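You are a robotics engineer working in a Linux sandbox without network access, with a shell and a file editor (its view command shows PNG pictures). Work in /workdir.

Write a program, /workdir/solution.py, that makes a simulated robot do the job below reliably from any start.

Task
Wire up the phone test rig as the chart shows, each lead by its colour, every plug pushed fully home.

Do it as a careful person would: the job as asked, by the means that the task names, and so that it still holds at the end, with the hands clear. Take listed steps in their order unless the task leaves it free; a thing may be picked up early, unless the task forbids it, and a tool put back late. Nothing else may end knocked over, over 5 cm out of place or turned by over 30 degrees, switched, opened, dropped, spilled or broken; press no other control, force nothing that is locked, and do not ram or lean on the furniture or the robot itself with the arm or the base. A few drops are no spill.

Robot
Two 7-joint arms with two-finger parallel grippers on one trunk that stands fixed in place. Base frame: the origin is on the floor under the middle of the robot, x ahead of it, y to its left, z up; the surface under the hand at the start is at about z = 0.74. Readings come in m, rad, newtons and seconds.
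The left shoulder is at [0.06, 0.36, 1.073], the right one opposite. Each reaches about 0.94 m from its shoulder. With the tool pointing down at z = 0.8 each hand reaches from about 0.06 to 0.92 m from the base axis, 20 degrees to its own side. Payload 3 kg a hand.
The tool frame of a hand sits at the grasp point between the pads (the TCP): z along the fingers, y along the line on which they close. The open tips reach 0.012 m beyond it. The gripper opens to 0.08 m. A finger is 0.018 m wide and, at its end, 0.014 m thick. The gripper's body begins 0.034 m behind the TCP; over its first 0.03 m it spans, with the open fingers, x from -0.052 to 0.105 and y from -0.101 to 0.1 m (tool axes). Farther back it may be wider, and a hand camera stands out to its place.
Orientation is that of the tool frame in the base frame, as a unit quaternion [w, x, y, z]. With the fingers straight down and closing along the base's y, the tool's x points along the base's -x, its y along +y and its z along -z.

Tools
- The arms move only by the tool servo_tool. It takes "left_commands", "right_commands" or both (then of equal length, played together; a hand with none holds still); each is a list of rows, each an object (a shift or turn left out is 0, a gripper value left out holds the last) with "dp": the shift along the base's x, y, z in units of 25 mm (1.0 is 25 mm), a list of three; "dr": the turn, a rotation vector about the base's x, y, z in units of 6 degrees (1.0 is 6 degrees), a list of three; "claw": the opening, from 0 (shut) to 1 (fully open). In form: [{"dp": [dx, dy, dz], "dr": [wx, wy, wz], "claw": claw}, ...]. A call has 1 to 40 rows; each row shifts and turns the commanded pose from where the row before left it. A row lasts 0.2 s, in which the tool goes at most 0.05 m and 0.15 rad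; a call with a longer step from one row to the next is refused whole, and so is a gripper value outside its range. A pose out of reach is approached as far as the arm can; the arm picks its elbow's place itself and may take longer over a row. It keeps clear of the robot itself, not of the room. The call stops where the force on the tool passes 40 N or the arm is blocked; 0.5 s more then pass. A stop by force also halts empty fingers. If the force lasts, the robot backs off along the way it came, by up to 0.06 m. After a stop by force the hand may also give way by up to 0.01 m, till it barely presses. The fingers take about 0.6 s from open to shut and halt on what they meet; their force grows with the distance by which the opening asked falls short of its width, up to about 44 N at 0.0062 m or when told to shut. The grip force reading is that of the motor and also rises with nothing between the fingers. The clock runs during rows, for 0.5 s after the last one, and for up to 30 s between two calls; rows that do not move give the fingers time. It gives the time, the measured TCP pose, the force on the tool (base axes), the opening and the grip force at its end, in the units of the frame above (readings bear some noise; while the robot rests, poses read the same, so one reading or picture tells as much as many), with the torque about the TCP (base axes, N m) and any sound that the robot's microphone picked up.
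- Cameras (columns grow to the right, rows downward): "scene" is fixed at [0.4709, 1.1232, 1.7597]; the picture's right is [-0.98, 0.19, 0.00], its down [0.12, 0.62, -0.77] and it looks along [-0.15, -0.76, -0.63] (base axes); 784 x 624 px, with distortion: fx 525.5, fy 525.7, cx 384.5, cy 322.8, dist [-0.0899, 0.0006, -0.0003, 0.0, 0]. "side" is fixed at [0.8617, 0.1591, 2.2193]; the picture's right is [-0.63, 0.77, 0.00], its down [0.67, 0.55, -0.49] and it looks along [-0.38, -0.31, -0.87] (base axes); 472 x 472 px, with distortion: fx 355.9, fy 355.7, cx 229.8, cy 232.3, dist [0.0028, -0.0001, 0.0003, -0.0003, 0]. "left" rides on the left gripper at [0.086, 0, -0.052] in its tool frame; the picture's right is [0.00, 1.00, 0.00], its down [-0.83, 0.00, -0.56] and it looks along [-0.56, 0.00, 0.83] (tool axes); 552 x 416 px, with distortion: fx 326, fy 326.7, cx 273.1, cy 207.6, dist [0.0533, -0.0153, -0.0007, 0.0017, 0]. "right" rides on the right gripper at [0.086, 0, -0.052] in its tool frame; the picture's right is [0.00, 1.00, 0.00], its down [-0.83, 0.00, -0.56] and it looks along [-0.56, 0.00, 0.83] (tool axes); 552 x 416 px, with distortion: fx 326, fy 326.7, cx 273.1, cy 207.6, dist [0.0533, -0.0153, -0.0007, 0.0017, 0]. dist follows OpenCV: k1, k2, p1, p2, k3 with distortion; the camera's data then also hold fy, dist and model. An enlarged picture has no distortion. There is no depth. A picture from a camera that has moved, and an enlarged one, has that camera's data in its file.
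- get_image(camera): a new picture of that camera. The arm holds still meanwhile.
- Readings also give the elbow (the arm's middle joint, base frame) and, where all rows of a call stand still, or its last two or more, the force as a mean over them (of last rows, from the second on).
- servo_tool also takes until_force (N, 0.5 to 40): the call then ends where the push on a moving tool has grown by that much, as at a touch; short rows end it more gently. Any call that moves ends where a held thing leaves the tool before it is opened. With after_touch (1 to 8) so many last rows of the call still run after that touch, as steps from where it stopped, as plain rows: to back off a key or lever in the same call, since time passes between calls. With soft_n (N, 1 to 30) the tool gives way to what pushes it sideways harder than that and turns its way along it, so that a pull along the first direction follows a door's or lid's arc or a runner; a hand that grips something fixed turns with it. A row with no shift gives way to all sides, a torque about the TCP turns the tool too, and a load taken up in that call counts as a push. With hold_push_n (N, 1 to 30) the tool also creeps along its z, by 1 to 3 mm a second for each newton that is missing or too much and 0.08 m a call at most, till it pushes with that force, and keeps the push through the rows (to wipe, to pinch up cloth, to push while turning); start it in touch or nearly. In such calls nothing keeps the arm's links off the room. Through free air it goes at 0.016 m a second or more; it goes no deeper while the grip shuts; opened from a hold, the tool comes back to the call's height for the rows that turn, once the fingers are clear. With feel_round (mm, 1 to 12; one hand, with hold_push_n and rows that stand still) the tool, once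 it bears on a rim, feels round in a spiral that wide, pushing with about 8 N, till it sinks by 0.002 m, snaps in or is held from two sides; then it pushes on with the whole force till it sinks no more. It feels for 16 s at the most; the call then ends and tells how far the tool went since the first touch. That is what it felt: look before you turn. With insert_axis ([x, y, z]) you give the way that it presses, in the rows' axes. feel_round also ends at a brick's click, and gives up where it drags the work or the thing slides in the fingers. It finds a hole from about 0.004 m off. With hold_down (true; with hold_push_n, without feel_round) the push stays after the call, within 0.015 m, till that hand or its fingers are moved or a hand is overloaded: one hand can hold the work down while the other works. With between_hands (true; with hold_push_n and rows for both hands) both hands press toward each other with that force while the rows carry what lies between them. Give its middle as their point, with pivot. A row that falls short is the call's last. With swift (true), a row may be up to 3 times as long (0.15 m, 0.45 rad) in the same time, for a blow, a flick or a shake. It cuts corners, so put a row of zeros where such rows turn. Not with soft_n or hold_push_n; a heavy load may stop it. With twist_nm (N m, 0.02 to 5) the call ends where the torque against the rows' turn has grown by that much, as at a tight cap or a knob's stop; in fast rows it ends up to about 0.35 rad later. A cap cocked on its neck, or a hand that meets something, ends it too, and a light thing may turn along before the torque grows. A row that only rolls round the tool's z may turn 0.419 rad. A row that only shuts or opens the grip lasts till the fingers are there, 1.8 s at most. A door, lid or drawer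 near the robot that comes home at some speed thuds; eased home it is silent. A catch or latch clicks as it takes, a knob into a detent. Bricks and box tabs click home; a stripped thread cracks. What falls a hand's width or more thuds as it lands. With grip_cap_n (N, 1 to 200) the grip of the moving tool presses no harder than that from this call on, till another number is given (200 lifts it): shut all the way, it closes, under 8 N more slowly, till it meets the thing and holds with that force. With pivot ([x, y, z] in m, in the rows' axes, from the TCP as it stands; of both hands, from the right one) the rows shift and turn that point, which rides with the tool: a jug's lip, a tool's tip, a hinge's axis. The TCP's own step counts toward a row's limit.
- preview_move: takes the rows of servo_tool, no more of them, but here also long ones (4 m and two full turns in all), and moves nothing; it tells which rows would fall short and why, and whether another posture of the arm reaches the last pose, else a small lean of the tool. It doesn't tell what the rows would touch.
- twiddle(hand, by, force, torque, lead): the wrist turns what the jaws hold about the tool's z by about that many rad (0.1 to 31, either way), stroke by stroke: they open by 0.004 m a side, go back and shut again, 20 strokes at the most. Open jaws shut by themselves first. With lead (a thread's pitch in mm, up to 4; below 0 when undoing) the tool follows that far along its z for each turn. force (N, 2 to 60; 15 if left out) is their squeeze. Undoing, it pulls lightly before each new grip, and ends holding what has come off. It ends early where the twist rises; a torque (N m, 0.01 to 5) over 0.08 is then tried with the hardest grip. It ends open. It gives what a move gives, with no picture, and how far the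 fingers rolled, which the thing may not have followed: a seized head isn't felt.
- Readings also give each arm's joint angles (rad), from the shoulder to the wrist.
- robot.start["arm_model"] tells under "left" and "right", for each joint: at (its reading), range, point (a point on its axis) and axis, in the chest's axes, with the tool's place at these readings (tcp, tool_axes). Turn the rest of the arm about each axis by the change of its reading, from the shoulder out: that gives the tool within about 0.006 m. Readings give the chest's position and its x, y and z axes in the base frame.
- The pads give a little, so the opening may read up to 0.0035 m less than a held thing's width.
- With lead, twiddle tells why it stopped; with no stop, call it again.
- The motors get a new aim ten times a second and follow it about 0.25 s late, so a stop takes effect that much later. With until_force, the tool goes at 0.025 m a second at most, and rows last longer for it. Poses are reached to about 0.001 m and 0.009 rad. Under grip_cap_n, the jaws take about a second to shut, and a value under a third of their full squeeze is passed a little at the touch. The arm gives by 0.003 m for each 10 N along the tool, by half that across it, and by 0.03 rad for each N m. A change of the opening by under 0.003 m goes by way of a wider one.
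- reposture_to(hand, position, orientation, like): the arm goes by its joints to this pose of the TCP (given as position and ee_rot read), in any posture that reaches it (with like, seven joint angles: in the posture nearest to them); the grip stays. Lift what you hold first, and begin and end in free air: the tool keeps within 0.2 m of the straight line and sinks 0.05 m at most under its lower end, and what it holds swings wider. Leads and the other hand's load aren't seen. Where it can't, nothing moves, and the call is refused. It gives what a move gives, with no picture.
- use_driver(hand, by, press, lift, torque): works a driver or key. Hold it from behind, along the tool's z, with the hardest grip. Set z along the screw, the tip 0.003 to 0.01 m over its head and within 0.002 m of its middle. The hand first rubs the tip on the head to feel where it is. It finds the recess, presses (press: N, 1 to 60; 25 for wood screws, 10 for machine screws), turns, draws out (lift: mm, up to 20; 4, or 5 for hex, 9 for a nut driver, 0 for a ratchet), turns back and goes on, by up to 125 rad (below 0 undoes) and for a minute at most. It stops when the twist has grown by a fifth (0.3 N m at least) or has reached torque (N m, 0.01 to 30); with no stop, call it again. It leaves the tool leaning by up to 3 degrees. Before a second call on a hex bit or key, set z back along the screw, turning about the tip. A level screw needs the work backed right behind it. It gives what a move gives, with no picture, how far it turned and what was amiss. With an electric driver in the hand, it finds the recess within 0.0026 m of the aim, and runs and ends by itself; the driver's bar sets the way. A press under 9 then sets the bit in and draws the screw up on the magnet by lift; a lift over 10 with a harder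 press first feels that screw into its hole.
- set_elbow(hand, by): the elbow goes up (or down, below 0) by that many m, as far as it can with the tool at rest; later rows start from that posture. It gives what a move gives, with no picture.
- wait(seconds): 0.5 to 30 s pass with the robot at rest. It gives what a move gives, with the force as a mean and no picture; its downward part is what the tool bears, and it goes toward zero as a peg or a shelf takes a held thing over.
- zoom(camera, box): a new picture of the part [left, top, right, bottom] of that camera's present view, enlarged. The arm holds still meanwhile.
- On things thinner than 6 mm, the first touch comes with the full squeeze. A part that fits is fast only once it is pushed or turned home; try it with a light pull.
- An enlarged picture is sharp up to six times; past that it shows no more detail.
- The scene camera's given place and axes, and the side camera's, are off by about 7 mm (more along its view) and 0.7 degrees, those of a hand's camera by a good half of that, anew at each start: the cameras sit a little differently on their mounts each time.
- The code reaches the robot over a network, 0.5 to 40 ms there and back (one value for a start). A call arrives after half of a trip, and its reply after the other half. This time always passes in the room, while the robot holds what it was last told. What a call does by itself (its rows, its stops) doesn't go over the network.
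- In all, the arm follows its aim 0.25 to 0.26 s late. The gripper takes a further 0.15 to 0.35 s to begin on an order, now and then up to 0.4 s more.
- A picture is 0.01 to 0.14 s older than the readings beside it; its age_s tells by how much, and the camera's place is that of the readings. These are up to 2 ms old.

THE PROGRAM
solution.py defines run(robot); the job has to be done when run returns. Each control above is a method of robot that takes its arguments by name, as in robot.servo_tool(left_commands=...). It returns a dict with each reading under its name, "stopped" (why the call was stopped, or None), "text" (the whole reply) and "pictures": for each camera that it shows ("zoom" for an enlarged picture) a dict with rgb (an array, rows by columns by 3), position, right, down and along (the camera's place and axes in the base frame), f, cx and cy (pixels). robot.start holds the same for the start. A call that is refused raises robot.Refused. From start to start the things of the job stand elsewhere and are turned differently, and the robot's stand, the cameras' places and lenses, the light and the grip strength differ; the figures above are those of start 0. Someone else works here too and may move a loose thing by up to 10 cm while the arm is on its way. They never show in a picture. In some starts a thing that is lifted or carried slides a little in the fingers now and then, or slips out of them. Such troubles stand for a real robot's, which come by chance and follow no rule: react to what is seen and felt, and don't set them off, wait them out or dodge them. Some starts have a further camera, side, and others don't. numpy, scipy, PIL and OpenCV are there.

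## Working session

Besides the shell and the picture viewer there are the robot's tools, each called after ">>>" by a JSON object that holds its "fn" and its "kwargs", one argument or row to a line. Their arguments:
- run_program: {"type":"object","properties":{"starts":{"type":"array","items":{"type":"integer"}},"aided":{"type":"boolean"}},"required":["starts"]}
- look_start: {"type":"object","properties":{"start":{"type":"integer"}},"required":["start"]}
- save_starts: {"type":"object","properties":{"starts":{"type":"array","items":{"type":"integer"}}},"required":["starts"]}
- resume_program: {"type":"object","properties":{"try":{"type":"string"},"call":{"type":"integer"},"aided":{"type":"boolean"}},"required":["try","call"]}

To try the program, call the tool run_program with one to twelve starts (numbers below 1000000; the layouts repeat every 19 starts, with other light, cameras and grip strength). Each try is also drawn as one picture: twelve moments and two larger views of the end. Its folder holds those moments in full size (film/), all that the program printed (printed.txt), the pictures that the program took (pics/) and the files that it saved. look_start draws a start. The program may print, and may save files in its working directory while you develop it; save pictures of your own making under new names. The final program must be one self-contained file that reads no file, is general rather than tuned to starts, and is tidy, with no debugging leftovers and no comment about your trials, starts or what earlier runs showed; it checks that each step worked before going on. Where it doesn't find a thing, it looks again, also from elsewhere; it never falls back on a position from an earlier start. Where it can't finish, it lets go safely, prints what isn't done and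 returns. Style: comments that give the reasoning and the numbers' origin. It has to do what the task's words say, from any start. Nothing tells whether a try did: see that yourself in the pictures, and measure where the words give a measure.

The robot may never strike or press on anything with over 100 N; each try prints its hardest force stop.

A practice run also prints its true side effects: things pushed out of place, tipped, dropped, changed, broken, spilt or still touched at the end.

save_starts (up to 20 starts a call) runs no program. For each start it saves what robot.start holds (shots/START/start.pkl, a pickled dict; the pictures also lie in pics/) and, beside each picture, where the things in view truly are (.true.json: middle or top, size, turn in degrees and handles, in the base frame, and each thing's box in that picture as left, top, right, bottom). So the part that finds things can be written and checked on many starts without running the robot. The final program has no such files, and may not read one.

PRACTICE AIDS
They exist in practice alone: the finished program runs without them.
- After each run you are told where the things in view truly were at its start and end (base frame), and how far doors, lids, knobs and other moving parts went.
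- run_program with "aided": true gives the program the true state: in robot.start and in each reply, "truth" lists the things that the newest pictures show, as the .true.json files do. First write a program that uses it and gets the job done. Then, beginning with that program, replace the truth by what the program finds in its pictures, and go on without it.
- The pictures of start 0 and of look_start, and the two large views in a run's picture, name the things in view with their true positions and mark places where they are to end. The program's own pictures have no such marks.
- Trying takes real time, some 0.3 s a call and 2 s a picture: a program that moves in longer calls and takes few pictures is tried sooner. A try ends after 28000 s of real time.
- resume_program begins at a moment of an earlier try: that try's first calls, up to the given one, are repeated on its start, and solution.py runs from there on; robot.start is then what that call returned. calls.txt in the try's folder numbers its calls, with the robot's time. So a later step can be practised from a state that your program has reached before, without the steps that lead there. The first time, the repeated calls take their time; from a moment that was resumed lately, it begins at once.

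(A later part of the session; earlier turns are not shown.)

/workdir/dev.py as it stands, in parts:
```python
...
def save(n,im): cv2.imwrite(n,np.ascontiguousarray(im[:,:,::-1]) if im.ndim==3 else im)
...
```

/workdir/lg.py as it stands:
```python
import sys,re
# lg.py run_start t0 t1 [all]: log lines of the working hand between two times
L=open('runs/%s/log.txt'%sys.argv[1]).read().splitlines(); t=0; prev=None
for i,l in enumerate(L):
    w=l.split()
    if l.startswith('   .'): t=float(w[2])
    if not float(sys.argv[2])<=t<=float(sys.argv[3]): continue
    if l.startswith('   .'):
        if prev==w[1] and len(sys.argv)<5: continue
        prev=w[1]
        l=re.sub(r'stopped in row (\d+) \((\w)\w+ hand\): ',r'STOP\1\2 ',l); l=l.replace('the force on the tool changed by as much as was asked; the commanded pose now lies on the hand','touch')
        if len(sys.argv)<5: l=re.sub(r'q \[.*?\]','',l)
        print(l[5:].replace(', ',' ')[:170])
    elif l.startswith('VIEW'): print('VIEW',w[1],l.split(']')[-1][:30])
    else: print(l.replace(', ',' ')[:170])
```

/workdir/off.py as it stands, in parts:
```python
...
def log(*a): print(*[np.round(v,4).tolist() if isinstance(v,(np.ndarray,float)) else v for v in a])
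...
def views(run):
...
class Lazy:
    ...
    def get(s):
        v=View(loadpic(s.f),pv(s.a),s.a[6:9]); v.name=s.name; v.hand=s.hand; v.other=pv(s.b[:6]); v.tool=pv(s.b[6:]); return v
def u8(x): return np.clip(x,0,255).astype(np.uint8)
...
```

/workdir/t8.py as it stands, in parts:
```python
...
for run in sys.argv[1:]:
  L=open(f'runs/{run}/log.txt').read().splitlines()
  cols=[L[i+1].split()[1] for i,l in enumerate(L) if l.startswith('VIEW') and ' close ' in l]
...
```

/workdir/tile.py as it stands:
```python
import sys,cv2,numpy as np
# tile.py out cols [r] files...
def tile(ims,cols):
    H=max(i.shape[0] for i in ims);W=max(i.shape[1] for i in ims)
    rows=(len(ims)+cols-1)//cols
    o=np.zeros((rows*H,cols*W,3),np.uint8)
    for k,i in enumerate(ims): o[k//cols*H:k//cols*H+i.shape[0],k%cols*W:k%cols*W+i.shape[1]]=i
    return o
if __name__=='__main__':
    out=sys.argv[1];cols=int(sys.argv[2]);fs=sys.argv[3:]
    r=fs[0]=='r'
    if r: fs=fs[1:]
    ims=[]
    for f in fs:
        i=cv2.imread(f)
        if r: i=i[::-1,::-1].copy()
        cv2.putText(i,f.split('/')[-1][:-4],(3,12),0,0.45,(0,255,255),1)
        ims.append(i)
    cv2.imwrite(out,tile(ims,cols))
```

>>> {"fn": "run_program", "kwargs": {
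  "starts": [126,145,164,183,95,97,93,102,100,98]
}}

```text
start 126: the program ran to its end; ended at 3080 s after 1734 calls; force stops 0; side effects: none; picture: runs/031_start126/film.png
truly, at the start (base frame, m): black test lead middle [0.371, 0.337, 0.742]; black plug middle [0.475, 0.406, 0.745], turned -66.0 degrees; black plug middle [0.492, 0.368, 0.745], turned -66.0 degrees; red test lead middle [0.349, 0.234, 0.742]; red plug middle [0.447, 0.31, 0.745], turned -62.0 degrees; red plug middle [0.467, 0.273, 0.745], turned -62.0 degrees; yellow test lead middle [0.366, 0.171, 0.742]; yellow plug middle [0.478, 0.225, 0.745], turned -74.0 degrees; yellow plug middle [0.49, 0.184, 0.745], turned -74.0 degrees; green test lead middle [0.407, 0.072, 0.744]; green plug middle [0.524, 0.119, 0.745], turned -78.0 degrees; green plug middle [0.53, 0.077, 0.746], turned -74.0 degrees; blue test lead middle [0.373, 0.073, 0.747]; blue plug middle [0.491, 0.045, 0.746], turned 81.0 degrees; blue plug middle [0.475, 0.012, 0.746], turned 59.0 degrees; pink test lead middle [0.435, 0.024, 0.743]
truly, at the end (base frame, m): black test lead middle [0.51, 0.268, 0.765]; black plug middle [0.603, 0.135, 0.776], turned -90.0 degrees; black plug middle [0.603, 0.394, 0.776], turned -90.0 degrees; red test lead middle [0.493, 0.28, 0.757]; red plug middle [0.602, 0.356, 0.776], turned -89.0 degrees; red plug middle [0.603, 0.283, 0.776], turned -90.0 degrees; yellow test lead middle [0.487, 0.173, 0.755]; yellow plug middle [0.603, 0.245, 0.776], turned -90.0 degrees; yellow plug middle [0.602, 0.097, 0.776], turned -90.0 degrees; green test lead middle [0.508, 0.089, 0.768]; green plug middle [0.602, 0.207, 0.776], turned 90.0 degrees; green plug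 middle [0.602, 0.059, 0.776], turned -90.0 degrees; blue test lead middle [0.512, -0.017, 0.77]; blue plug middle [0.601, 0.021, 0.776], turned 90.0 degrees; blue plug middle [0.601, -0.123, 0.776], turned 90.0 degrees; pink test lead middle [0.508, -0.046, 0.77]
All 18 plugs are home as the chart shows.

start 145: the program ran to its end; ended at 2023 s after 1088 calls; force stops 0; side effects: none; picture: runs/031_start145/film.png
truly, at the start (base frame, m): black test lead middle [0.371, 0.337, 0.742]; black plug middle [0.475, 0.406, 0.745], turned -66.0 degrees; black plug middle [0.492, 0.368, 0.745], turned -66.0 degrees; red test lead middle [0.349, 0.234, 0.742]; red plug middle [0.447, 0.31, 0.745], turned -62.0 degrees; red plug middle [0.467, 0.273, 0.745], turned -62.0 degrees; yellow test lead middle [0.366, 0.171, 0.742]; yellow plug middle [0.478, 0.225, 0.745], turned -74.0 degrees; yellow plug middle [0.49, 0.184, 0.745], turned -74.0 degrees; green test lead middle [0.407, 0.072, 0.744]; green plug middle [0.524, 0.119, 0.745], turned -78.0 degrees; green plug middle [0.53, 0.077, 0.746], turned -74.0 degrees; blue test lead middle [0.373, 0.073, 0.747]; blue plug middle [0.491, 0.045, 0.746], turned 81.0 degrees; blue plug middle [0.475, 0.012, 0.746], turned 59.0 degrees; pink test lead middle [0.435, 0.024, 0.743]
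truly, at the end (base frame, m): black test lead middle [0.502, 0.265, 0.762]; black plug middle [0.603, 0.394, 0.776], turned -90.0 degrees; black plug middle [0.603, 0.135, 0.776], turned -90.0 degrees; red test lead middle [0.482, 0.317, 0.758]; red plug middle [0.603, 0.356, 0.776], turned -90.0 degrees; red plug middle [0.603, 0.283, 0.776], turned -90.0 degrees; yellow test lead middle [0.486, 0.171, 0.756]; yellow plug middle [0.603, 0.245, 0.776], turned -90.0 degrees; yellow plug middle [0.602, 0.097, 0.776], turned -89.0 degrees; green test lead middle [0.52, 0.08, 0.77]; green plug middle [0.602, 0.059, 0.776], turned -90.0 degrees; green plug middle [0.603, 0.207, 0.776], turned -90.0 degrees; blue test lead middle [0.535, -0.07, 0.769]; blue plug middle [0.601, 0.021, 0.776], turned 90.0 degrees; blue plug middle [0.601, -0.123, 0.776], turned -90.0 degrees; pink test lead middle [0.514, -0.039, 0.756]
All 18 plugs are home as the chart shows.

start 164: the program ran to its end; ended at 1811 s after 935 calls; force stops 3, the hardest at 40 N; side effects: none; picture: runs/031_start164/film.png
truly, at the start (base frame, m): black test lead middle [0.371, 0.337, 0.742]; black plug middle [0.475, 0.406, 0.745], turned -66.0 degrees; black plug middle [0.492, 0.368, 0.745], turned -66.0 degrees; red test lead middle [0.349, 0.234, 0.742]; red plug middle [0.447, 0.31, 0.745], turned -62.0 degrees; red plug middle [0.467, 0.273, 0.745], turned -62.0 degrees; yellow test lead middle [0.366, 0.171, 0.742]; yellow plug middle [0.478, 0.225, 0.745], turned -74.0 degrees; yellow plug middle [0.49, 0.184, 0.745], turned -74.0 degrees; green test lead middle [0.407, 0.072, 0.744]; green plug middle [0.524, 0.119, 0.745], turned -78.0 degrees; green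 plug middle [0.53, 0.077, 0.746], turned -74.0 degrees; blue test lead middle [0.373, 0.073, 0.747]; blue plug middle [0.491, 0.045, 0.746], turned 81.0 degrees; blue plug middle [0.475, 0.012, 0.746], turned 59.0 degrees; pink test lead middle [0.435, 0.024, 0.743]
truly, at the end (base frame, m): black test lead middle [0.518, 0.265, 0.765]; black plug middle [0.602, 0.135, 0.776], turned -90.0 degrees; black plug middle [0.603, 0.394, 0.776], turned -90.0 degrees; red test lead middle [0.482, 0.323, 0.76]; red plug middle [0.603, 0.356, 0.776], turned -90.0 degrees; red plug middle [0.603, 0.283, 0.776], turned -90.0 degrees; yellow test lead middle [0.486, 0.171, 0.759]; yellow plug middle [0.602, 0.245, 0.776], turned -89.0 degrees; yellow plug middle [0.602, 0.097, 0.776], turned -90.0 degrees; green test lead middle [0.521, 0.083, 0.778]; green plug middle [0.602, 0.206, 0.776], turned 91.0 degrees; green plug middle [0.602, 0.059, 0.776], turned 90.0 degrees; blue test lead middle [0.5, -0.041, 0.781]; blue plug middle [0.601, 0.021, 0.776], turned 90.0 degrees; blue plug middle [0.601, -0.123, 0.776], turned 90.0 degrees; pink test lead middle [0.514, -0.043, 0.768]
All 18 plugs are home as the chart shows.

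start 183: the program ran to its end; ended at 2284 s after 1244 calls; force stops 0; side effects: none; picture: runs/031_start183/film.png
truly, at the start (base frame, m): black test lead middle [0.371, 0.337, 0.742]; black plug middle [0.475, 0.406, 0.745], turned -66.0 degrees; black plug middle [0.492, 0.368, 0.745], turned -66.0 degrees; red test lead middle [0.349, 0.234, 0.742]; red plug middle [0.447, 0.31, 0.745], turned -62.0 degrees; red plug middle [0.467, 0.273, 0.745], turned -62.0 degrees; yellow test lead middle [0.366, 0.171, 0.742]; yellow plug middle [0.478, 0.225, 0.745], turned -74.0 degrees; yellow plug middle [0.49, 0.184, 0.745], turned -74.0 degrees; green test lead middle [0.407, 0.072, 0.744]; green plug middle [0.524, 0.119, 0.745], turned -78.0 degrees; green plug middle [0.53, 0.077, 0.746], turned -74.0 degrees; blue test lead middle [0.373, 0.073, 0.747]; blue plug middle [0.491, 0.045, 0.746], turned 81.0 degrees; blue plug middle [0.475, 0.012, 0.746], turned 59.0 degrees; pink test lead middle [0.435, 0.024, 0.743]
truly, at the end (base frame, m): black test lead middle [0.502, 0.265, 0.762]; black plug middle [0.603, 0.394, 0.776], turned -90.0 degrees; black plug middle [0.602, 0.135, 0.776], turned -90.0 degrees; red test lead middle [0.482, 0.317, 0.758]; red plug middle [0.603, 0.356, 0.776], turned -90.0 degrees; red plug middle [0.603, 0.283, 0.776], turned -90.0 degrees; yellow test lead middle [0.486, 0.172, 0.758]; yellow plug middle [0.603, 0.245, 0.776], turned -90.0 degrees; yellow plug middle [0.602, 0.097, 0.776], turned -91.0 degrees; green test lead middle [0.503, 0.136, 0.758]; green plug middle [0.602, 0.059, 0.776], turned -90.0 degrees; green plug middle [0.602, 0.207, 0.776], turned -90.0 degrees; blue test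 lead middle [0.494, -0.048, 0.762]; blue plug middle [0.601, 0.021, 0.776], turned 90.0 degrees; blue plug middle [0.601, -0.123, 0.776], turned 90.0 degrees; pink test lead middle [0.498, -0.079, 0.761]
All 18 plugs are home as the chart shows.

start 95: the program ran to its end; ended at 2153 s after 1123 calls; force stops 0; side effects: none; picture: runs/031_start95/film.png
truly, at the start (base frame, m): black test lead middle [0.514, 0.303, 0.743]; black plug middle [0.621, 0.37, 0.745], turned -66.0 degrees; black plug middle [0.633, 0.329, 0.745], turned -66.0 degrees; red test lead middle [0.504, 0.247, 0.744]; red plug middle [0.621, 0.289, 0.745], turned -79.0 degrees; red plug middle [0.629, 0.248, 0.745], turned -81.0 degrees; yellow test lead middle [0.53, 0.177, 0.743]; yellow plug middle [0.653, 0.183, 0.745], turned -101.0 degrees; yellow plug middle [0.651, 0.155, 0.746], turned -89.0 degrees; green test lead middle [0.538, 0.156, 0.745]; green plug middle [0.649, 0.099, 0.745], turned -124.0 degrees; green plug middle [0.623, 0.067, 0.745], turned -123.0 degrees; blue test lead middle [0.51, -0.008, 0.742]; blue plug middle [0.633, -0.019, 0.746], turned -105.0 degrees; blue plug middle [0.622, -0.059, 0.746], turned -105.0 degrees; pink test lead middle [0.526, -0.152, 0.742]
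truly, at the end (base frame, m): black test lead middle [0.642, 0.222, 0.776]; black plug middle [0.702, 0.085, 0.776], turned -90.0 degrees; black plug middle [0.703, 0.344, 0.776], turned -90.0 degrees; red test lead middle [0.588, 0.264, 0.761]; red plug middle [0.703, 0.306, 0.776], turned 90.0 degrees; red plug middle [0.703, 0.233, 0.776], turned 90.0 degrees; yellow test lead middle [0.589, 0.128, 0.758]; yellow plug middle [0.702, 0.195, 0.776], turned -90.0 degrees; yellow plug middle [0.702, 0.047, 0.776], turned -90.0 degrees; green test lead middle [0.586, 0.085, 0.758]; green plug middle [0.702, 0.157, 0.776], turned -90.0 degrees; green plug middle [0.703, 0.009, 0.776], turned -90.0 degrees; blue test lead middle [0.586, -0.108, 0.76]; blue plug middle [0.701, -0.029, 0.776], turned -90.0 degrees; blue plug middle [0.701, -0.173, 0.776], turned -90.0 degrees; pink test lead middle [0.585, -0.138, 0.757]
All 18 plugs are home as the chart shows.

start 97: the program ran to its end; ended at 1725 s after 887 calls; force stops 0; side effects: none; picture: runs/031_start97/film.png
truly, at the start (base frame, m): black test lead middle [0.451, 0.348, 0.742]; black plug middle [0.57, 0.314, 0.745], turned -116.0 degrees; black plug middle [0.552, 0.276, 0.745], turned -116.0 degrees; red test lead middle [0.492, 0.265, 0.742]; red plug middle [0.609, 0.224, 0.745], turned -119.0 degrees; red plug middle [0.589, 0.187, 0.745], turned -119.0 degrees; yellow test lead middle [0.547, 0.089, 0.742]; yellow plug middle [0.666, 0.126, 0.745], turned -83.0 degrees; yellow plug middle [0.672, 0.085, 0.745], turned -83.0 degrees; green test lead middle [0.481, -0.049, 0.745]; green plug middle [0.576, 0.035, 0.746], turned -57.0 degrees; green plug middle [0.594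, -0.004, 0.746], turned -57.0 degrees; blue test lead middle [0.54, -0.056, 0.743]; blue plug middle [0.663, -0.057, 0.746], turned -100.0 degrees; blue plug middle [0.656, -0.098, 0.746], turned -99.0 degrees; pink test lead middle [0.485, -0.162, 0.742]
truly, at the end (base frame, m): black test lead middle [0.603, 0.154, 0.762]; black plug middle [0.702, 0.294, 0.776], turned -90.0 degrees; black plug middle [0.702, 0.035, 0.776], turned -89.0 degrees; red test lead middle [0.582, 0.218, 0.758]; red plug middle [0.702, 0.256, 0.776], turned -90.0 degrees; red plug middle [0.702, 0.183, 0.776], turned -90.0 degrees; yellow test lead middle [0.592, 0.088, 0.758]; yellow plug middle [0.702, 0.145, 0.776], turned -90.0 degrees; yellow plug middle [0.702, -0.003, 0.776], turned -90.0 degrees; green test lead middle [0.621, -0.001, 0.768]; green plug middle [0.702, 0.107, 0.776], turned 91.0 degrees; green plug middle [0.702, -0.041, 0.776], turned 90.0 degrees; blue test lead middle [0.613, -0.123, 0.761]; blue plug middle [0.701, -0.223, 0.776], turned -90.0 degrees; blue plug middle [0.701, -0.079, 0.776], turned -90.0 degrees; pink test lead middle [0.586, -0.187, 0.756]
All 18 plugs are home as the chart shows.

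start 93: the program ran to its end; ended at 2425 s after 1209 calls; force stops 0; side effects: none; picture: runs/031_start93/film.png
truly, at the start (base frame, m): black test lead middle [0.445, 0.222, 0.742]; black plug middle [0.547, 0.292, 0.745], turned -65.0 degrees; black plug middle [0.565, 0.254, 0.745], turned -65.0 degrees; red test lead middle [0.375, 0.054, 0.743]; red plug middle [0.496, 0.087, 0.745], turned -87.0 degrees; red plug middle [0.498, 0.012, 0.745], turned -102.0 degrees; yellow test lead middle [0.445, 0.074, 0.744]; yellow plug middle [0.562, 0.101, 0.745], turned -82.0 degrees; yellow plug middle [0.569, 0.059, 0.745], turned -81.0 degrees; green test lead middle [0.462, 0.013, 0.742]; green plug middle [0.582, -0.008, 0.745], turned -108.0 degrees; green plug middle [0.572, -0.049, 0.745], turned -110.0 degrees; blue test lead middle [0.495, -0.11, 0.742]; blue plug middle [0.618, -0.12, 0.746], turned -104.0 degrees; blue plug middle [0.607, -0.161, 0.746], turned -105.0 degrees; pink test lead middle [0.452, -0.236, 0.742]
truly, at the end (base frame, m): black test lead middle [0.573, 0.114, 0.775]; black plug middle [0.652, -0.015, 0.776], turned -90.0 degrees; black plug middle [0.653, 0.244, 0.776], turned -90.0 degrees; red test lead middle [0.576, 0.102, 0.779]; red plug middle [0.653, 0.133, 0.776], turned -90.0 degrees; red plug middle [0.653, 0.206, 0.776], turned -89.0 degrees; yellow test lead middle [0.567, 0.042, 0.768]; yellow plug middle [0.652, 0.095, 0.776], turned -90.0 degrees; yellow plug middle [0.652, -0.053, 0.776], turned 90.0 degrees; green test lead middle [0.539, -0.027, 0.761]; green plug middle [0.653, 0.057, 0.776], turned -90.0 degrees; green plug middle [0.652, -0.091, 0.776], turned -90.0 degrees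; blue test lead middle [0.535, -0.201, 0.758]; blue plug middle [0.651, -0.129, 0.776], turned -90.0 degrees; blue plug middle [0.651, -0.273, 0.776], turned -90.0 degrees; pink test lead middle [0.538, -0.253, 0.756]
All 18 plugs are home as the chart shows.

start 102: the program ran to its end; ended at 1811 s after 937 calls; force stops 0; side effects: none; picture: runs/031_start102/film.png
truly, at the start (base frame, m): black test lead middle [0.445, 0.458, 0.742]; black plug middle [0.569, 0.453, 0.745], turned -102.0 degrees; black plug middle [0.56, 0.412, 0.745], turned -102.0 degrees; red test lead middle [0.368, 0.283, 0.742]; red plug middle [0.491, 0.304, 0.745], turned -90.0 degrees; red plug middle [0.491, 0.262, 0.745], turned -90.0 degrees; yellow test lead middle [0.498, 0.286, 0.744]; yellow plug middle [0.615, 0.326, 0.745], turned -81.0 degrees; yellow plug middle [0.622, 0.285, 0.745], turned -81.0 degrees; green test lead middle [0.472, 0.171, 0.742]; green plug middle [0.587, 0.217, 0.745], turned -78.0 degrees; green plug middle [0.596, 0.176, 0.745], turned -78.0 degrees; blue test lead middle [0.5, 0.076, 0.742]; blue plug middle [0.622, 0.098, 0.746], turned -90.0 degrees; blue plug middle [0.621, 0.056, 0.746], turned -90.0 degrees; pink test lead middle [0.424, -0.023, 0.743]
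truly, at the end (base frame, m): black test lead middle [0.566, 0.318, 0.786]; black plug middle [0.652, 0.444, 0.776], turned -90.0 degrees; black plug middle [0.652, 0.185, 0.776], turned -89.0 degrees; red test lead middle [0.536, 0.371, 0.761]; red plug middle [0.652, 0.333, 0.776], turned -90.0 degrees; red plug middle [0.652, 0.406, 0.776], turned -90.0 degrees; yellow test lead middle [0.552, 0.222, 0.76]; yellow plug middle [0.652, 0.147, 0.776], turned -90.0 degrees; yellow plug middle [0.652, 0.295, 0.776], turned -90.0 degrees; green test lead middle [0.536, 0.182, 0.758]; green plug middle [0.652, 0.257, 0.776], turned -90.0 degrees; green plug middle [0.652, 0.109, 0.776], turned -90.0 degrees; blue test lead middle [0.535, 0.001, 0.758]; blue plug middle [0.651, 0.071, 0.776], turned -90.0 degrees; blue plug middle [0.651, -0.073, 0.776], turned -90.0 degrees; pink test lead middle [0.536, -0.042, 0.757]
All 18 plugs are home as the chart shows.

start 100: the program ran to its end; ended at 2054 s after 1054 calls; force stops 0; side effects: none; picture: runs/031_start100/film.png
truly, at the start (base frame, m): black test lead middle [0.433, 0.444, 0.742]; black plug middle [0.557, 0.455, 0.745], turned -94.0 degrees; black plug middle [0.553, 0.413, 0.745], turned -94.0 degrees; red test lead middle [0.416, 0.334, 0.742]; red plug middle [0.539, 0.322, 0.745], turned -105.0 degrees; red plug middle [0.528, 0.282, 0.745], turned -105.0 degrees; yellow test lead middle [0.49, 0.218, 0.742]; yellow plug middle [0.607, 0.259, 0.745], turned -81.0 degrees; yellow plug middle [0.614, 0.217, 0.745], turned -81.0 degrees; green test lead middle [0.448, 0.142, 0.742]; green plug middle [0.57, 0.165, 0.745], turned -89.0 degrees; green plug middle [0.57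, 0.123, 0.745], turned -89.0 degrees; blue test lead middle [0.478, 0.013, 0.745]; blue plug middle [0.592, 0.033, 0.746], turned -99.0 degrees; blue plug middle [0.604, -0.009, 0.746], turned -93.0 degrees; pink test lead middle [0.472, -0.022, 0.744]
truly, at the end (base frame, m): black test lead middle [0.566, 0.265, 0.766]; black plug middle [0.653, 0.135, 0.776], turned -90.0 degrees; black plug middle [0.653, 0.394, 0.776], turned -90.0 degrees; red test lead middle [0.535, 0.302, 0.756]; red plug middle [0.653, 0.356, 0.776], turned -90.0 degrees; red plug middle [0.653, 0.283, 0.776], turned -90.0 degrees; yellow test lead middle [0.541, 0.197, 0.76]; yellow plug middle [0.653, 0.245, 0.776], turned -90.0 degrees; yellow plug middle [0.653, 0.097, 0.776], turned -90.0 degrees; green test lead middle [0.536, 0.133, 0.757]; green plug middle [0.653, 0.207, 0.776], turned -90.0 degrees; green plug middle [0.652, 0.059, 0.776], turned -90.0 degrees; blue test lead middle [0.545, -0.062, 0.769]; blue plug middle [0.651, 0.021, 0.776], turned -90.0 degrees; blue plug middle [0.651, -0.123, 0.776], turned 90.0 degrees; pink test lead middle [0.538, -0.082, 0.758]
All 18 plugs are home as the chart shows.

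start 98: the program ran to its end; ended at 1775 s after 931 calls; force stops 0; side effects: none; picture: runs/031_start98/film.png
truly, at the start (base frame, m): black test lead middle [0.344, 0.182, 0.742]; black plug middle [0.466, 0.202, 0.745], turned -90.0 degrees; black plug middle [0.466, 0.16, 0.745], turned -90.0 degrees; red test lead middle [0.484, 0.297, 0.742]; red plug middle [0.602, 0.256, 0.745], turned -119.0 degrees; red plug middle [0.581, 0.219, 0.745], turned -119.0 degrees; yellow test lead middle [0.431, 0.078, 0.742]; yellow plug middle [0.547, 0.127, 0.745], turned -76.0 degrees; yellow plug middle [0.554, 0.086, 0.745], turned -77.0 degrees; green test lead middle [0.42, 0.01, 0.742]; green plug middle [0.54, 0.039, 0.745], turned -86.0 degrees; green plug middle [0.545, -0.004, 0.745], turned -91.0 degrees; blue test lead middle [0.502, -0.13, 0.746]; blue plug middle [0.607, -0.068, 0.746], turned -72.0 degrees; blue plug middle [0.62, -0.108, 0.746], turned -72.0 degrees; pink test lead middle [0.414, -0.115, 0.742]
truly, at the end (base frame, m): black test lead middle [0.552, 0.164, 0.763]; black plug middle [0.652, 0.294, 0.776], turned -90.0 degrees; black plug middle [0.652, 0.035, 0.776], turned -90.0 degrees; red test lead middle [0.532, 0.224, 0.758]; red plug middle [0.652, 0.256, 0.776], turned -90.0 degrees; red plug middle [0.652, 0.183, 0.776], turned -90.0 degrees; yellow test lead middle [0.536, 0.075, 0.757]; yellow plug middle [0.652, 0.145, 0.776], turned -90.0 degrees; yellow plug middle [0.652, -0.003, 0.776], turned -90.0 degrees; green test lead middle [0.535, 0.034, 0.759]; green plug middle [0.652, 0.107, 0.776], turned -90.0 degrees; green plug middle [0.652, -0.041, 0.776], turned -90.0 degrees; blue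 test lead middle [0.535, -0.151, 0.758]; blue plug middle [0.651, -0.079, 0.776], turned -90.0 degrees; blue plug middle [0.651, -0.223, 0.776], turned -90.0 degrees; pink test lead middle [0.535, -0.189, 0.76]
All 18 plugs are home as the chart shows.
```

```bash
cd /workdir; for s in 126 145 164 183 95 97 93 102 100 98; do python3 summ.py 031 $s | sed 's/ All 18 plugs are home as the chart shows.//; s/stop force tool changed by as much/SNAG/g; s/<[a-z]* cable cannot be reached>/X/g; s/<shake off>/sh/g' | grep -v "press@.*HUB_12V ok" | cut -c1-330; done; grep -c "^ROLLED" runs/031_*/log.txt runs/028_*/log.txt | grep -v ":0"
```

```text
## 031_start126 E53
  white@135: g0.0 OK | g7.4H P3 sh | g0.3 OK
  pink@567: g2.2 no(-1.0) no(-0.4) OK | g3.5 OK
  blue@703: g2.3 OK | g10.8 P7 <SNAG> sh | g7.7 P11 <SNAG> | g19.8 P8 <SNAG> | g20.4 P9 <SNAG>
  green@989: g32.7 P12 sh | g9.0H P38 X
  blue@1160: g20.4 P20 <SNAG> sh | unseen P24 <SNAG> |
  lift@1316: ~FIXTURE_UART pop! OK E
  blue@1407: unseen P37 X
  green@1450: g3.7 OK | g46.3H P21 X
  blue@1503: g18.1H P6 sh | g16.4 P4 sh | g0.3 OK
  green@1722: g2.6 <SNAG> | g4.5 <SNAG> | g5.1H P44 X | g5.2H P49 X | g5.1H P50 X |
  lift@1843: ~FIXTURE_TEST pop! OK E
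  green@1931: g35.7 P58 X | g35.9 P38 X | g35.7 P36 X | g35.5 P37 X | g34.5 P44 X | g35.9 P39 <SNAG> |
  lift@2157: ~FIXTURE_TEST pop! OK E
  green@2248: unseen P11 <SNAG> sh | g3.7H OK E
## 031_start145 E57
  white@135: g0.0 OK | g7.4H P3 sh | g0.6 OK
  pink@559: g1.0 OK | <pink was not there a closer look> | unseen P4 | g0.3 OK
  blue@713: g15.5H P5 | g2.5 OK | g8.3H P14 X
  green@831: g57.2 P13 X
  blue@935: g27.2H P16 sh | g12.3H X
  green@1032: g2.7H OK | g2.5 <landed 0.015 m too high> | g1.7 P4 <SNAG> | g1.8 OK
  blue@1198: g24.8H P14 | g3.5H OK E
## 031_start164 E27
  white@133: g0.0 OK | g5.4 P3 40N sh | g2.9 OK
  pink@476: g1.2 OK | g21.5 P2 | g1.3 OK
  blue@600: g15.4H P6 | g3.3H OK | g4.3 q0.12 OK
  red@750: g32.1H P4 40N | g1.9 OK sh | g7.6H P2 40N <SNAG> | g6.5 OK
  orange@1024: g0.0 OK | g1.5 OK E
  CHECK FIXTURE USB white 0.72 [-0.7, -2.0, 6.9]
  redo@1136: ~FIXTURE_USB pop! OK
## 031_start183 E47
  purple@43: <refused> g0.3 OK | g0.0 OK
  white@143: g0.0 OK | g2.3 <landed 0.008 m too high> | g9.1H P4 sh | g1.1 OK
  black@516: g0.9 <landed 0.010 m too high> | g0.3 P2 | g0.1 OK sh | g1.8 OK
  pink@685: g2.4 OK | g8.8 P11 | g8.2 P20 X
  blue@779: g0.9 OK | g21.8H P31 X
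  green@848: g94.7H P32 X
  blue@1000: g17.7H P8 sh | g0.6 OK
  green@1122: g0.9 OK | g16.9 P5 <missed green cable> | g16.9 P5 <SNAG> | g16.8 P6 <SNAG> | g16.8 P6 <missed green cable> | g16.7 P6 <SNAG> | g16.8 P7 <SNAG> |
  lift@1386: ~FIXTURE_TEST pop! OK E
  green@1487: g12.8H P4 | g0.9 OK E
## 031_start95 E7
  red@394: g9.6H P11 <SNAG> sh | g10.0 P5 <SNAG> | g0.0 OK | g4.2 OK
  yellow@587: g57.2H P3 | g2.6H OK sh | g57.1 P14 X
  blue@703: g0.2 OK | g15.8H P3 sh | g17.7 P3 | g0.1 OK
  orange@980: g4.1 <orange sits badly in> | g1.9 P2 | g0.0 OK | g18.4H P4 | g0.0 OK
  yellow@1187: g59.1 P15 <SNAG> | g42.1H P13 <SNAG> | g72.2 P14 <SNAG> | g28.7H P13 <SNAG> | g29.0H P15 <SNAG> |
  lift@1360: ~METER_COM pop! OK
## 031_start97 E9
  green@329: g41.0H P16 X
  purple@509: g1.6 <landed 0.008 m too high> | g2.0 P7 <missed purple cable> | g1.8 OK | g1.8 OK
  pink@659: g4.8H OK | g6.5 P8 <missed pink cable> | g1.3 OK
  green@865: g42.3H P16 sh | g4.6 OK | g0.0 OK
## 031_start93 E12
  yellow@230: g2.7 <closed 0.0032 m yellow> sh sh sh sh | P9 sh sh sh sh | g3.1H <landed 0.007 m too high> sh sh sh sh | g3.2H P6 sh sh sh sh
  green@714: g0.6 OK | g0.7 no(7.7) no(7.8) q-0.04 q-0.11 <green could not be made out in> | g0.0 P2 | g1.7 OK
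  pink@1204: g0.6 OK | unseen P8 sh | g0.8 OK
  white@1375: g14.7H P16 X
  white@1506: g11.6H P16 | g1.2 <stop held thing left tool; command> | g4.9 <closed 0.0000 m white> | g4.2 P9 | g7.1H <closed 0.0000 m white> | g9.3H OK | g3.5H OK E
## 031_start102 E5
  red@507: g2.8 OK sh | unseen P2 | g1.4 OK
  blue@786: g11.7 P3 | g1.3 OK | g2.8 OK
  white@920: g0.9 OK | g20.0 P4 sh | g15.4H P10 | g0.0 OK
## 031_start100 E10
  yellow@403: g9.7H P16 X
  pink@612: g1.4 OK | g- P16 X
  blue@671: g1.0 OK | g- P3 | g11.8 P4 sh | g18.0H P6 sh | g1.9 OK
  yellow@959: g18.0H P18 X
  pink@974: g7.6H P14 sh | g14.0 P13 | g2.4H OK
  yellow@1160: g17.9H P17 | g14.5H P19 | g86.8H P7 | g0.4 OK | g0.0 OK E
## 031_start98 E9
  green@515: g2.2 OK | g12.1 P3 | g0.7 OK
  pink@746: g26.2H P6 | g48.3H P12 | g0.7 OK | g0.0 OK
  purple@944: g2.4 OK | unseen P10 <SNAG> | g2.7 OK
runs/031_start145/log.txt:1
runs/028_start107/log.txt:1
```

```bash
cd /workdir && rm -f v/a.png; python3 sh.py 031_start126:770:900:1730:1935 031_start183:1180:1220c:1260 031_start95:1190:1260:400 031_start93:235c:330
```

```text
(no output)
```

View /workdir/v/a.png

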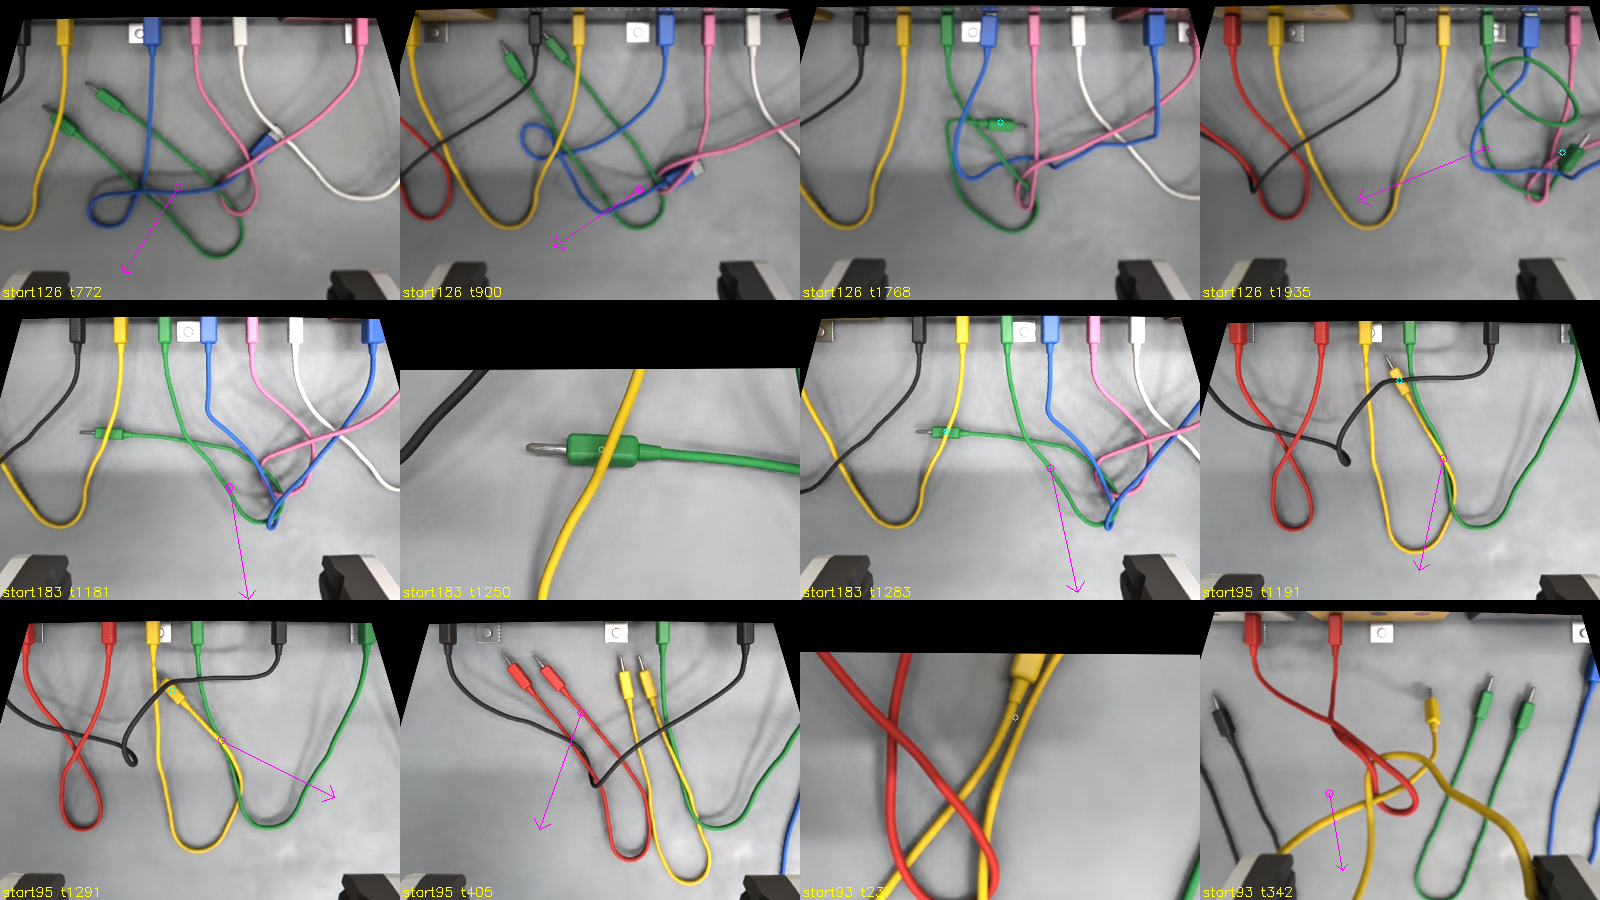

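```bash
cd /workdir && python3 lg.py 031_start93 240 335 | grep -v "^ELBOW" | cut -c1-120 | head -48; cat > t40.py <<'E'
from off import *
run,t0,t1=sys.argv[1],float(sys.argv[2]),float(sys.argv[3])
L=open(f'runs/{run}/log.txt').read().splitlines(); V=views(run); idx=[i for i,l in enumerate(L) if l.startswith('VIEW')]
T=[];t=0
for l in L:
    if l.startswith('   .'): t=float(l.split()[2])
    T.append(t)
ims=[]
for i,v in zip(idx,V):
    if t0<=T[i]<=t1 and v.tag.startswith(sys.argv[4]):
        im=cv2.resize(u8(v.get().rgb),(400,300),interpolation=cv2.INTER_AREA); cv2.putText(im,'%d'%T[i],(5,20),0,.6,(255,255,0),1); ims.append(im)
ims=ims[:12]; ims+=[0*ims[0]]*(-len(ims)%4)
from PIL import Image
Image.fromarray(np.vstack([np.hstack(ims[i:i+4]) for i in range(0,len(ims),4)])).save('v/a.png')
E
rm -f v/a.png; python3 t40.py 031_start93 230 720 fingers
```

```text
150 243.7 l [-0.1244 -0.1393 0.0902] e [-0.3 -0.2 0.2] F [0.1 -0.3 -0.4] w 0.0203   
151 245.0 l [-0.1241 -0.1387 0.055] e [-0.0 0.4 -0.3] F [-0.2 -0.4 -0.3] w 0.0203   
152 247.3 l [-0.124 -0.139 0.0213] e [0.1 0.1 -0.0] F [0.5 0.0 -0.1] w 0.0203   
153 248.6 l [-0.124 -0.1391 0.0154] e [0.1 0.0 0.1] F [0.5 -0.5 1.0] w 0.0203   
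154 250.2 l [-0.1221 -0.1398 0.0213] e [2.0 -0.7 6.0] F [0.9 1.4 12.5] w 0.0032   
TROUBLE the fingers closed to 0.0032 m on the yellow plug
155 252.7 l [-0.1219 -0.1394 0.0232] e [2.2 -0.3 7.9] F [0.1 0.2 -0.5] w 0.0111   
156 253.6 l [-0.1227 -0.1387 0.023] e [-0.8 0.7 -67.0] F [0.1 -0.9 2.6] w 0.0111   STOP2l the force on the tool changed 
NOTE shake off
157 254.8 l [-0.1218 -0.139 0.0236] e [-1.8 -0.3 0.6] F [-2.1 -0.2 3.2] w 0.0111   
158 256.3 l [-0.1213 -0.1395 0.0236] e [-1.3 -0.8 0.6] F [-1.2 -0.6 3.4] w 0.0498   
159 258.8 l [-0.1055 -0.1024 0.0234] e [-19.7 -46.9 0.4] F [-1.0 -0.4 1.7] w 0.0499   STOP4l the force on the tool chang
160 260.1 l [-0.1096 -0.111 0.0234] e [44.6 110.9 0.4] F [-0.3 -1.8 0.5] w 0.0498   STOP2l the force on the tool changed
161 261.3 l [-0.1107 -0.1145 0.0234] e [9.3 24.2 0.4] F [1.7 -1.0 0.8] w 0.0501   STOP2l the force on the tool changed b
162 265.0 l [-0.1109 -0.1142 0.0892] e [-0.2 0.3 -0.8] F [0.1 0.2 -1.3] w 0.0498   
163 266.9 l [-0.1109 -0.1142 0.0898] e [-0.2 0.3 -0.2] F [0.5 0.9 -0.6] w 0.0023   
VIEW 165_left  fingers
FINGERS 1.3 0.0023
NOTE shake off
166 269.4 l [-0.1113 -0.1144 0.0697] e [-0.4 -0.2 -0.3] F [0.3 0.3 0.4] w 0.0023   
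167 271.1 l [-0.1113 -0.1143 0.0697] e [-0.4 -0.1 -0.3] F [0.2 0.6 -0.4] w 0.0504   
168 275.3 l [-0.1448 -0.1968 0.0705] e [0.4 0.6 0.3] F [-0.1 -0.1 -0.5] w 0.0504   
169 283.0 l [-0.0763 -0.0311 0.0697] e [0.3 -0.1 -0.0] F [-0.3 0.3 0.0] w 0.0506   
170 287.2 l [-0.1108 -0.1143 0.0702] e [0.1 -0.1 0.2] F [-0.0 0.6 -0.2] w 0.0503   
171 288.9 l [-0.1111 -0.1141 0.0891] e [-0.3 0.2 -0.9] F [0.4 0.1 0.6] w 0.0502   
172 291.0 l [-0.1111 -0.114 0.089] e [-0.3 0.3 -1.0] F [0.6 -0.9 -0.1] w 0.0027   
VIEW 174_left  fingers
FINGERS 1.45 0.0023
NOTE shake off
175 293.4 l [-0.1111 -0.1139 0.0703] e [0.0 0.0 0.3] F [0.0 0.0 0.3] w 0.0022   
176 295.2 l [-0.1111 -0.1139 0.0703] e [0.0 0.0 0.3] F [0.0 -0.2 0.4] w 0.0503   
177 299.3 l [-0.0766 -0.0319 0.0703] e [0.1 -1.2 0.3] F [-0.4 -0.5 0.4] w 0.0503   
178 307.1 l [-0.1461 -0.196 0.0699] e [-0.7 1.1 -0.0] F [0.1 1.2 0.3] w 0.0504   
179 311.2 l [-0.1112 -0.1143 0.0699] e [-0.1 -0.4 -0.1] F [0.0 -1.2 0.6] w 0.0503   
180 313.1 l [-0.1113 -0.1146 0.0898] e [-0.1 -0.3 -0.2] F [-0.7 -0.2 -0.2] w 0.0503   
181 315.1 l [-0.1113 -0.1145 0.0896] e [-0.1 -0.2 -0.4] F [-0.6 -0.1 0.2] w 0.0025   
VIEW 183_left  fingers
FINGERS 1.43 0.0025
NOTE shake off
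184 317.5 l [-0.1111 -0.1145 0.07] e [0.2 0.1 0.0] F [-0.0 0.2 0.0] w 0.0025   
185 319.4 l [-0.111 -0.1142 0.0699] e [0.3 0.4 -0.1] F [0.1 0.2 0.8] w 0.0498   
186 323.6 l [-0.1452 -0.1971 0.0704] e [0.4 0.7 0.3] F [0.7 1.1 -0.2] w 0.0499   
187 331.3 l [-0.0779 -0.0317 0.0704] e [-1.0 -0.3 0.6] F [0.5 -0.6 0.7] w 0.0498   
```

View /workdir/v/a.png

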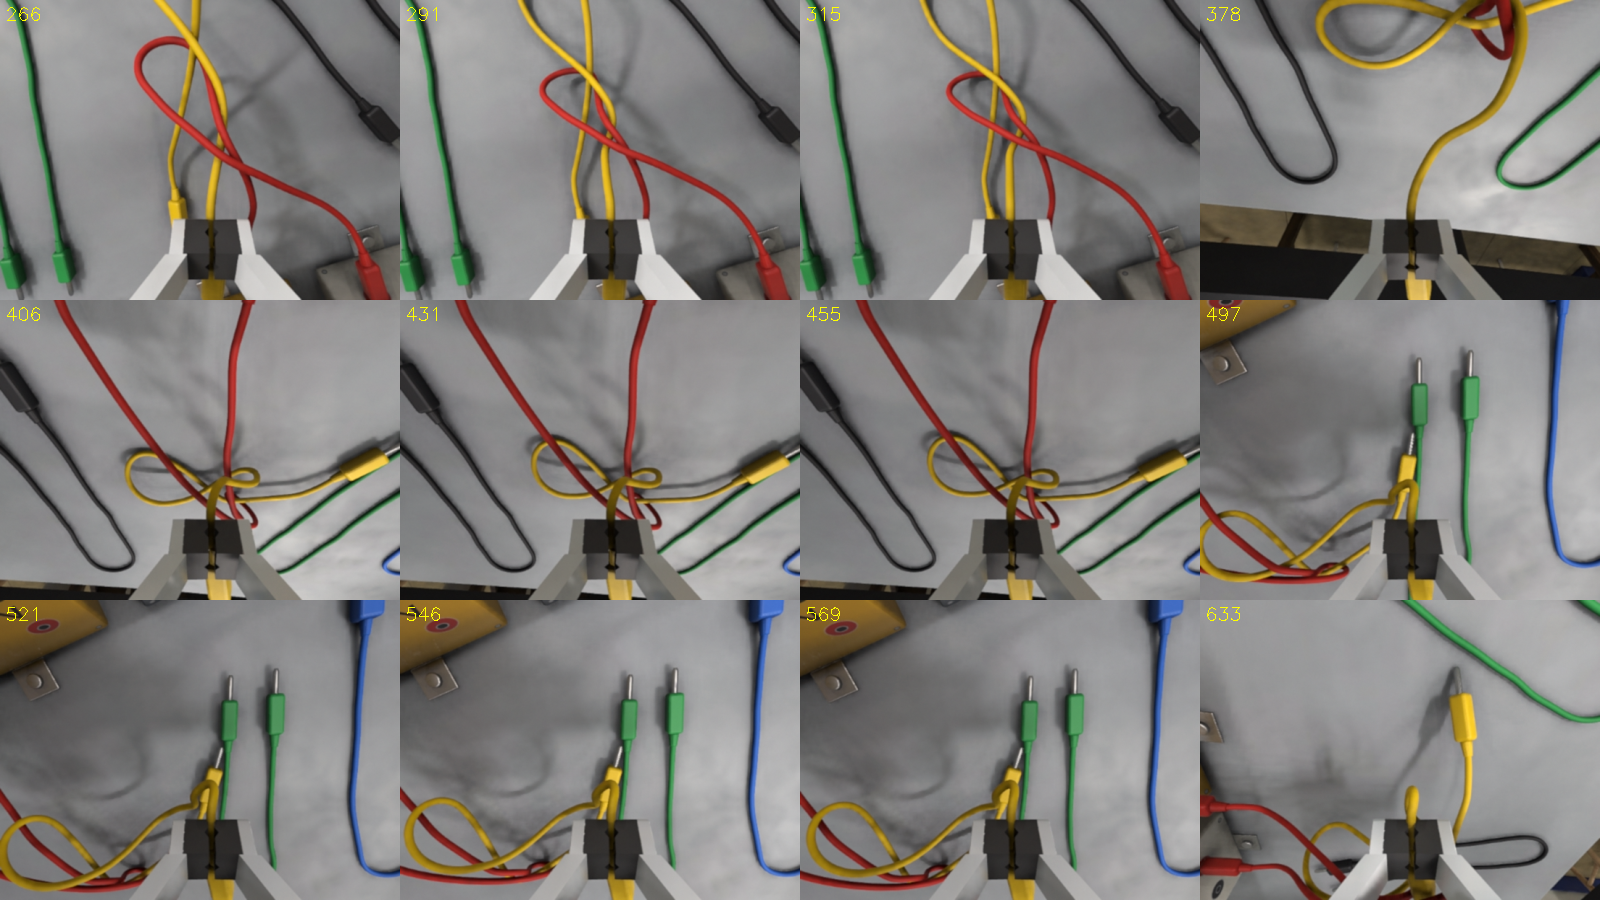

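```bash
cd /workdir && python3 lg.py 031_start93 660 716 | grep -v "^ELBOW" | cut -c1-120 | tail -24; python3 lg.py 031_start93 770 860 | grep  "^HOLD\|^INSERT\|^TROUBLE\|^CLOSE\|^====" | cut -c1-150; python3 summ.py 031 93 all | cut -c1-80 | head -16
```

```text
336 667.7 l [-0.2085 -0.1661 0.0697] e [0.6 0.8 -0.3] F [-0.8 -0.8 0.3] w 0.0503   
337 671.9 l [-0.1199 -0.1563 0.0692] e [-0.0 -0.3 -0.8] F [0.6 -0.1 -0.4] w 0.0503   
338 673.8 l [-0.1201 -0.1564 0.0899] e [-0.2 -0.1 -0.1] F [0.2 0.1 -0.4] w 0.0503   
339 675.5 l [-0.1201 -0.1563 0.0908] e [-0.2 -0.0 0.8] F [-0.0 1.1 0.0] w 0.0028   
VIEW 341_left  fingers
FINGERS 1.31 0.0028
NOTE shake off
342 678.1 l [-0.1201 -0.1561 0.0695] e [-0.1 0.2 -0.5] F [-0.0 1.0 0.3] w 0.0028   
343 679.8 l [-0.1203 -0.1563 0.0697] e [-0.3 0.0 -0.3] F [0.4 -0.2 0.2] w 0.0501   
344 684.0 l [-0.2098 -0.1669 0.07] e [-0.5 0.3 -0.1] F [-0.1 0.7 -1.2] w 0.0501   
345 690.0 l [-0.0756 -0.1455 0.0693] e [-0.6 -0.0 -0.6] F [-0.0 0.1 -0.8] w 0.0501   
346 692.5 l [-0.12 -0.1557 0.0707] e [0.0 0.6 0.7] F [-1.1 0.4 -0.1] w 0.0501   
347 694.3 l [-0.1195 -0.1559 0.089] e [0.5 -0.2 -1.0] F [-0.9 -0.8 0.3] w 0.0501   
348 696.2 l [-0.1195 -0.1559 0.0895] e [0.5 -0.2 -0.5] F [1.1 -0.1 0.7] w 0.0029   
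VIEW 350_left  fingers
FINGERS 1.33 0.0029
NOTE shake off
351 698.7 l [-0.1198 -0.1562 0.07] e [-0.3 -0.3 0.0] F [0.2 -0.2 0.4] w 0.0029   
352 700.4 l [-0.1194 -0.1562 0.0697] e [0.1 -0.3 -0.3] F [0.1 0.0 1.0] w 0.0498   
353 702.8 l [-0.0756 -0.1457 0.0695] e [-0.6 -0.6 -0.4] F [0.1 -1.1 -0.6] w 0.0498   
354 708.7 l [-0.2083 -0.1663 0.0702] e [0.4 0.5 0.1] F [0.3 -0.3 0.0] w 0.0498   
355 712.9 l [-0.1201 -0.156 0.07] e [-0.6 -0.1 0.0] F [-0.6 1.3 0.7] w 0.0498   
356 714.6 l [-0.1199 -0.1557 0.0893] e [0.2 0.3 -0.7] F [-0.0 0.2 -0.3] w 0.0498   
===== green 1 714.6
HOLD 0.3373 [0.2 0.0 -0.0] -0.6684 0.0104
INSERT METER V left 18 off [7.7 -0.5 -0.3] drift [-0.2 0.6 -0.0] [] 807.4
INSERT METER V left 28 off [7.8 -0.1 0.1] drift [-0.2 0.6 -0.0] [] 824.1
HOLD -0.0409 [-9.7 -0.0 7.9] 1.6234 0.0103
HOLD -0.1122 [-9.3 -0.0 7.9] 1.6234 0.0103
TROUBLE the green plug could not be made out in the fingers
===== green 2 849.1
CLOSE green 0.808 [-0.04 -0.1942] 23.9324 METER V grip (0.0 0.02 24 28) False 
## 031_start93 All 18 plugs are home as the chart shows. E12
  red@40: g3.7H OK | g3.6H OK
  purple@144: g1.0 OK | g1.3 OK
  yellow@230: g2.7 <closed 0.0032 m yellow> <shake off> <shake off> <shake off> 
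  green@714: g0.6 OK | g0.7 no(7.7) no(7.8) q-0.04 q-0.11 <green could not be ma
  black@936: g0.3 OK | g0.3 OK
  orange@1042: g0.0 OK | g0.0 OK
  blue@1121: g1.4 OK | g0.1 OK
  pink@1204: g0.6 OK | unseen P8 <shake off> | g0.8 OK
  white@1375: g14.7H P16 <white cable cannot be reached>
  yellow@1391: g3.6H OK | g0.8 OK
  white@1506: g11.6H P16 | g1.2 <stop held thing left tool; command> | g4.9 <clo
  press@1785: ~HUB_12V ok E
```

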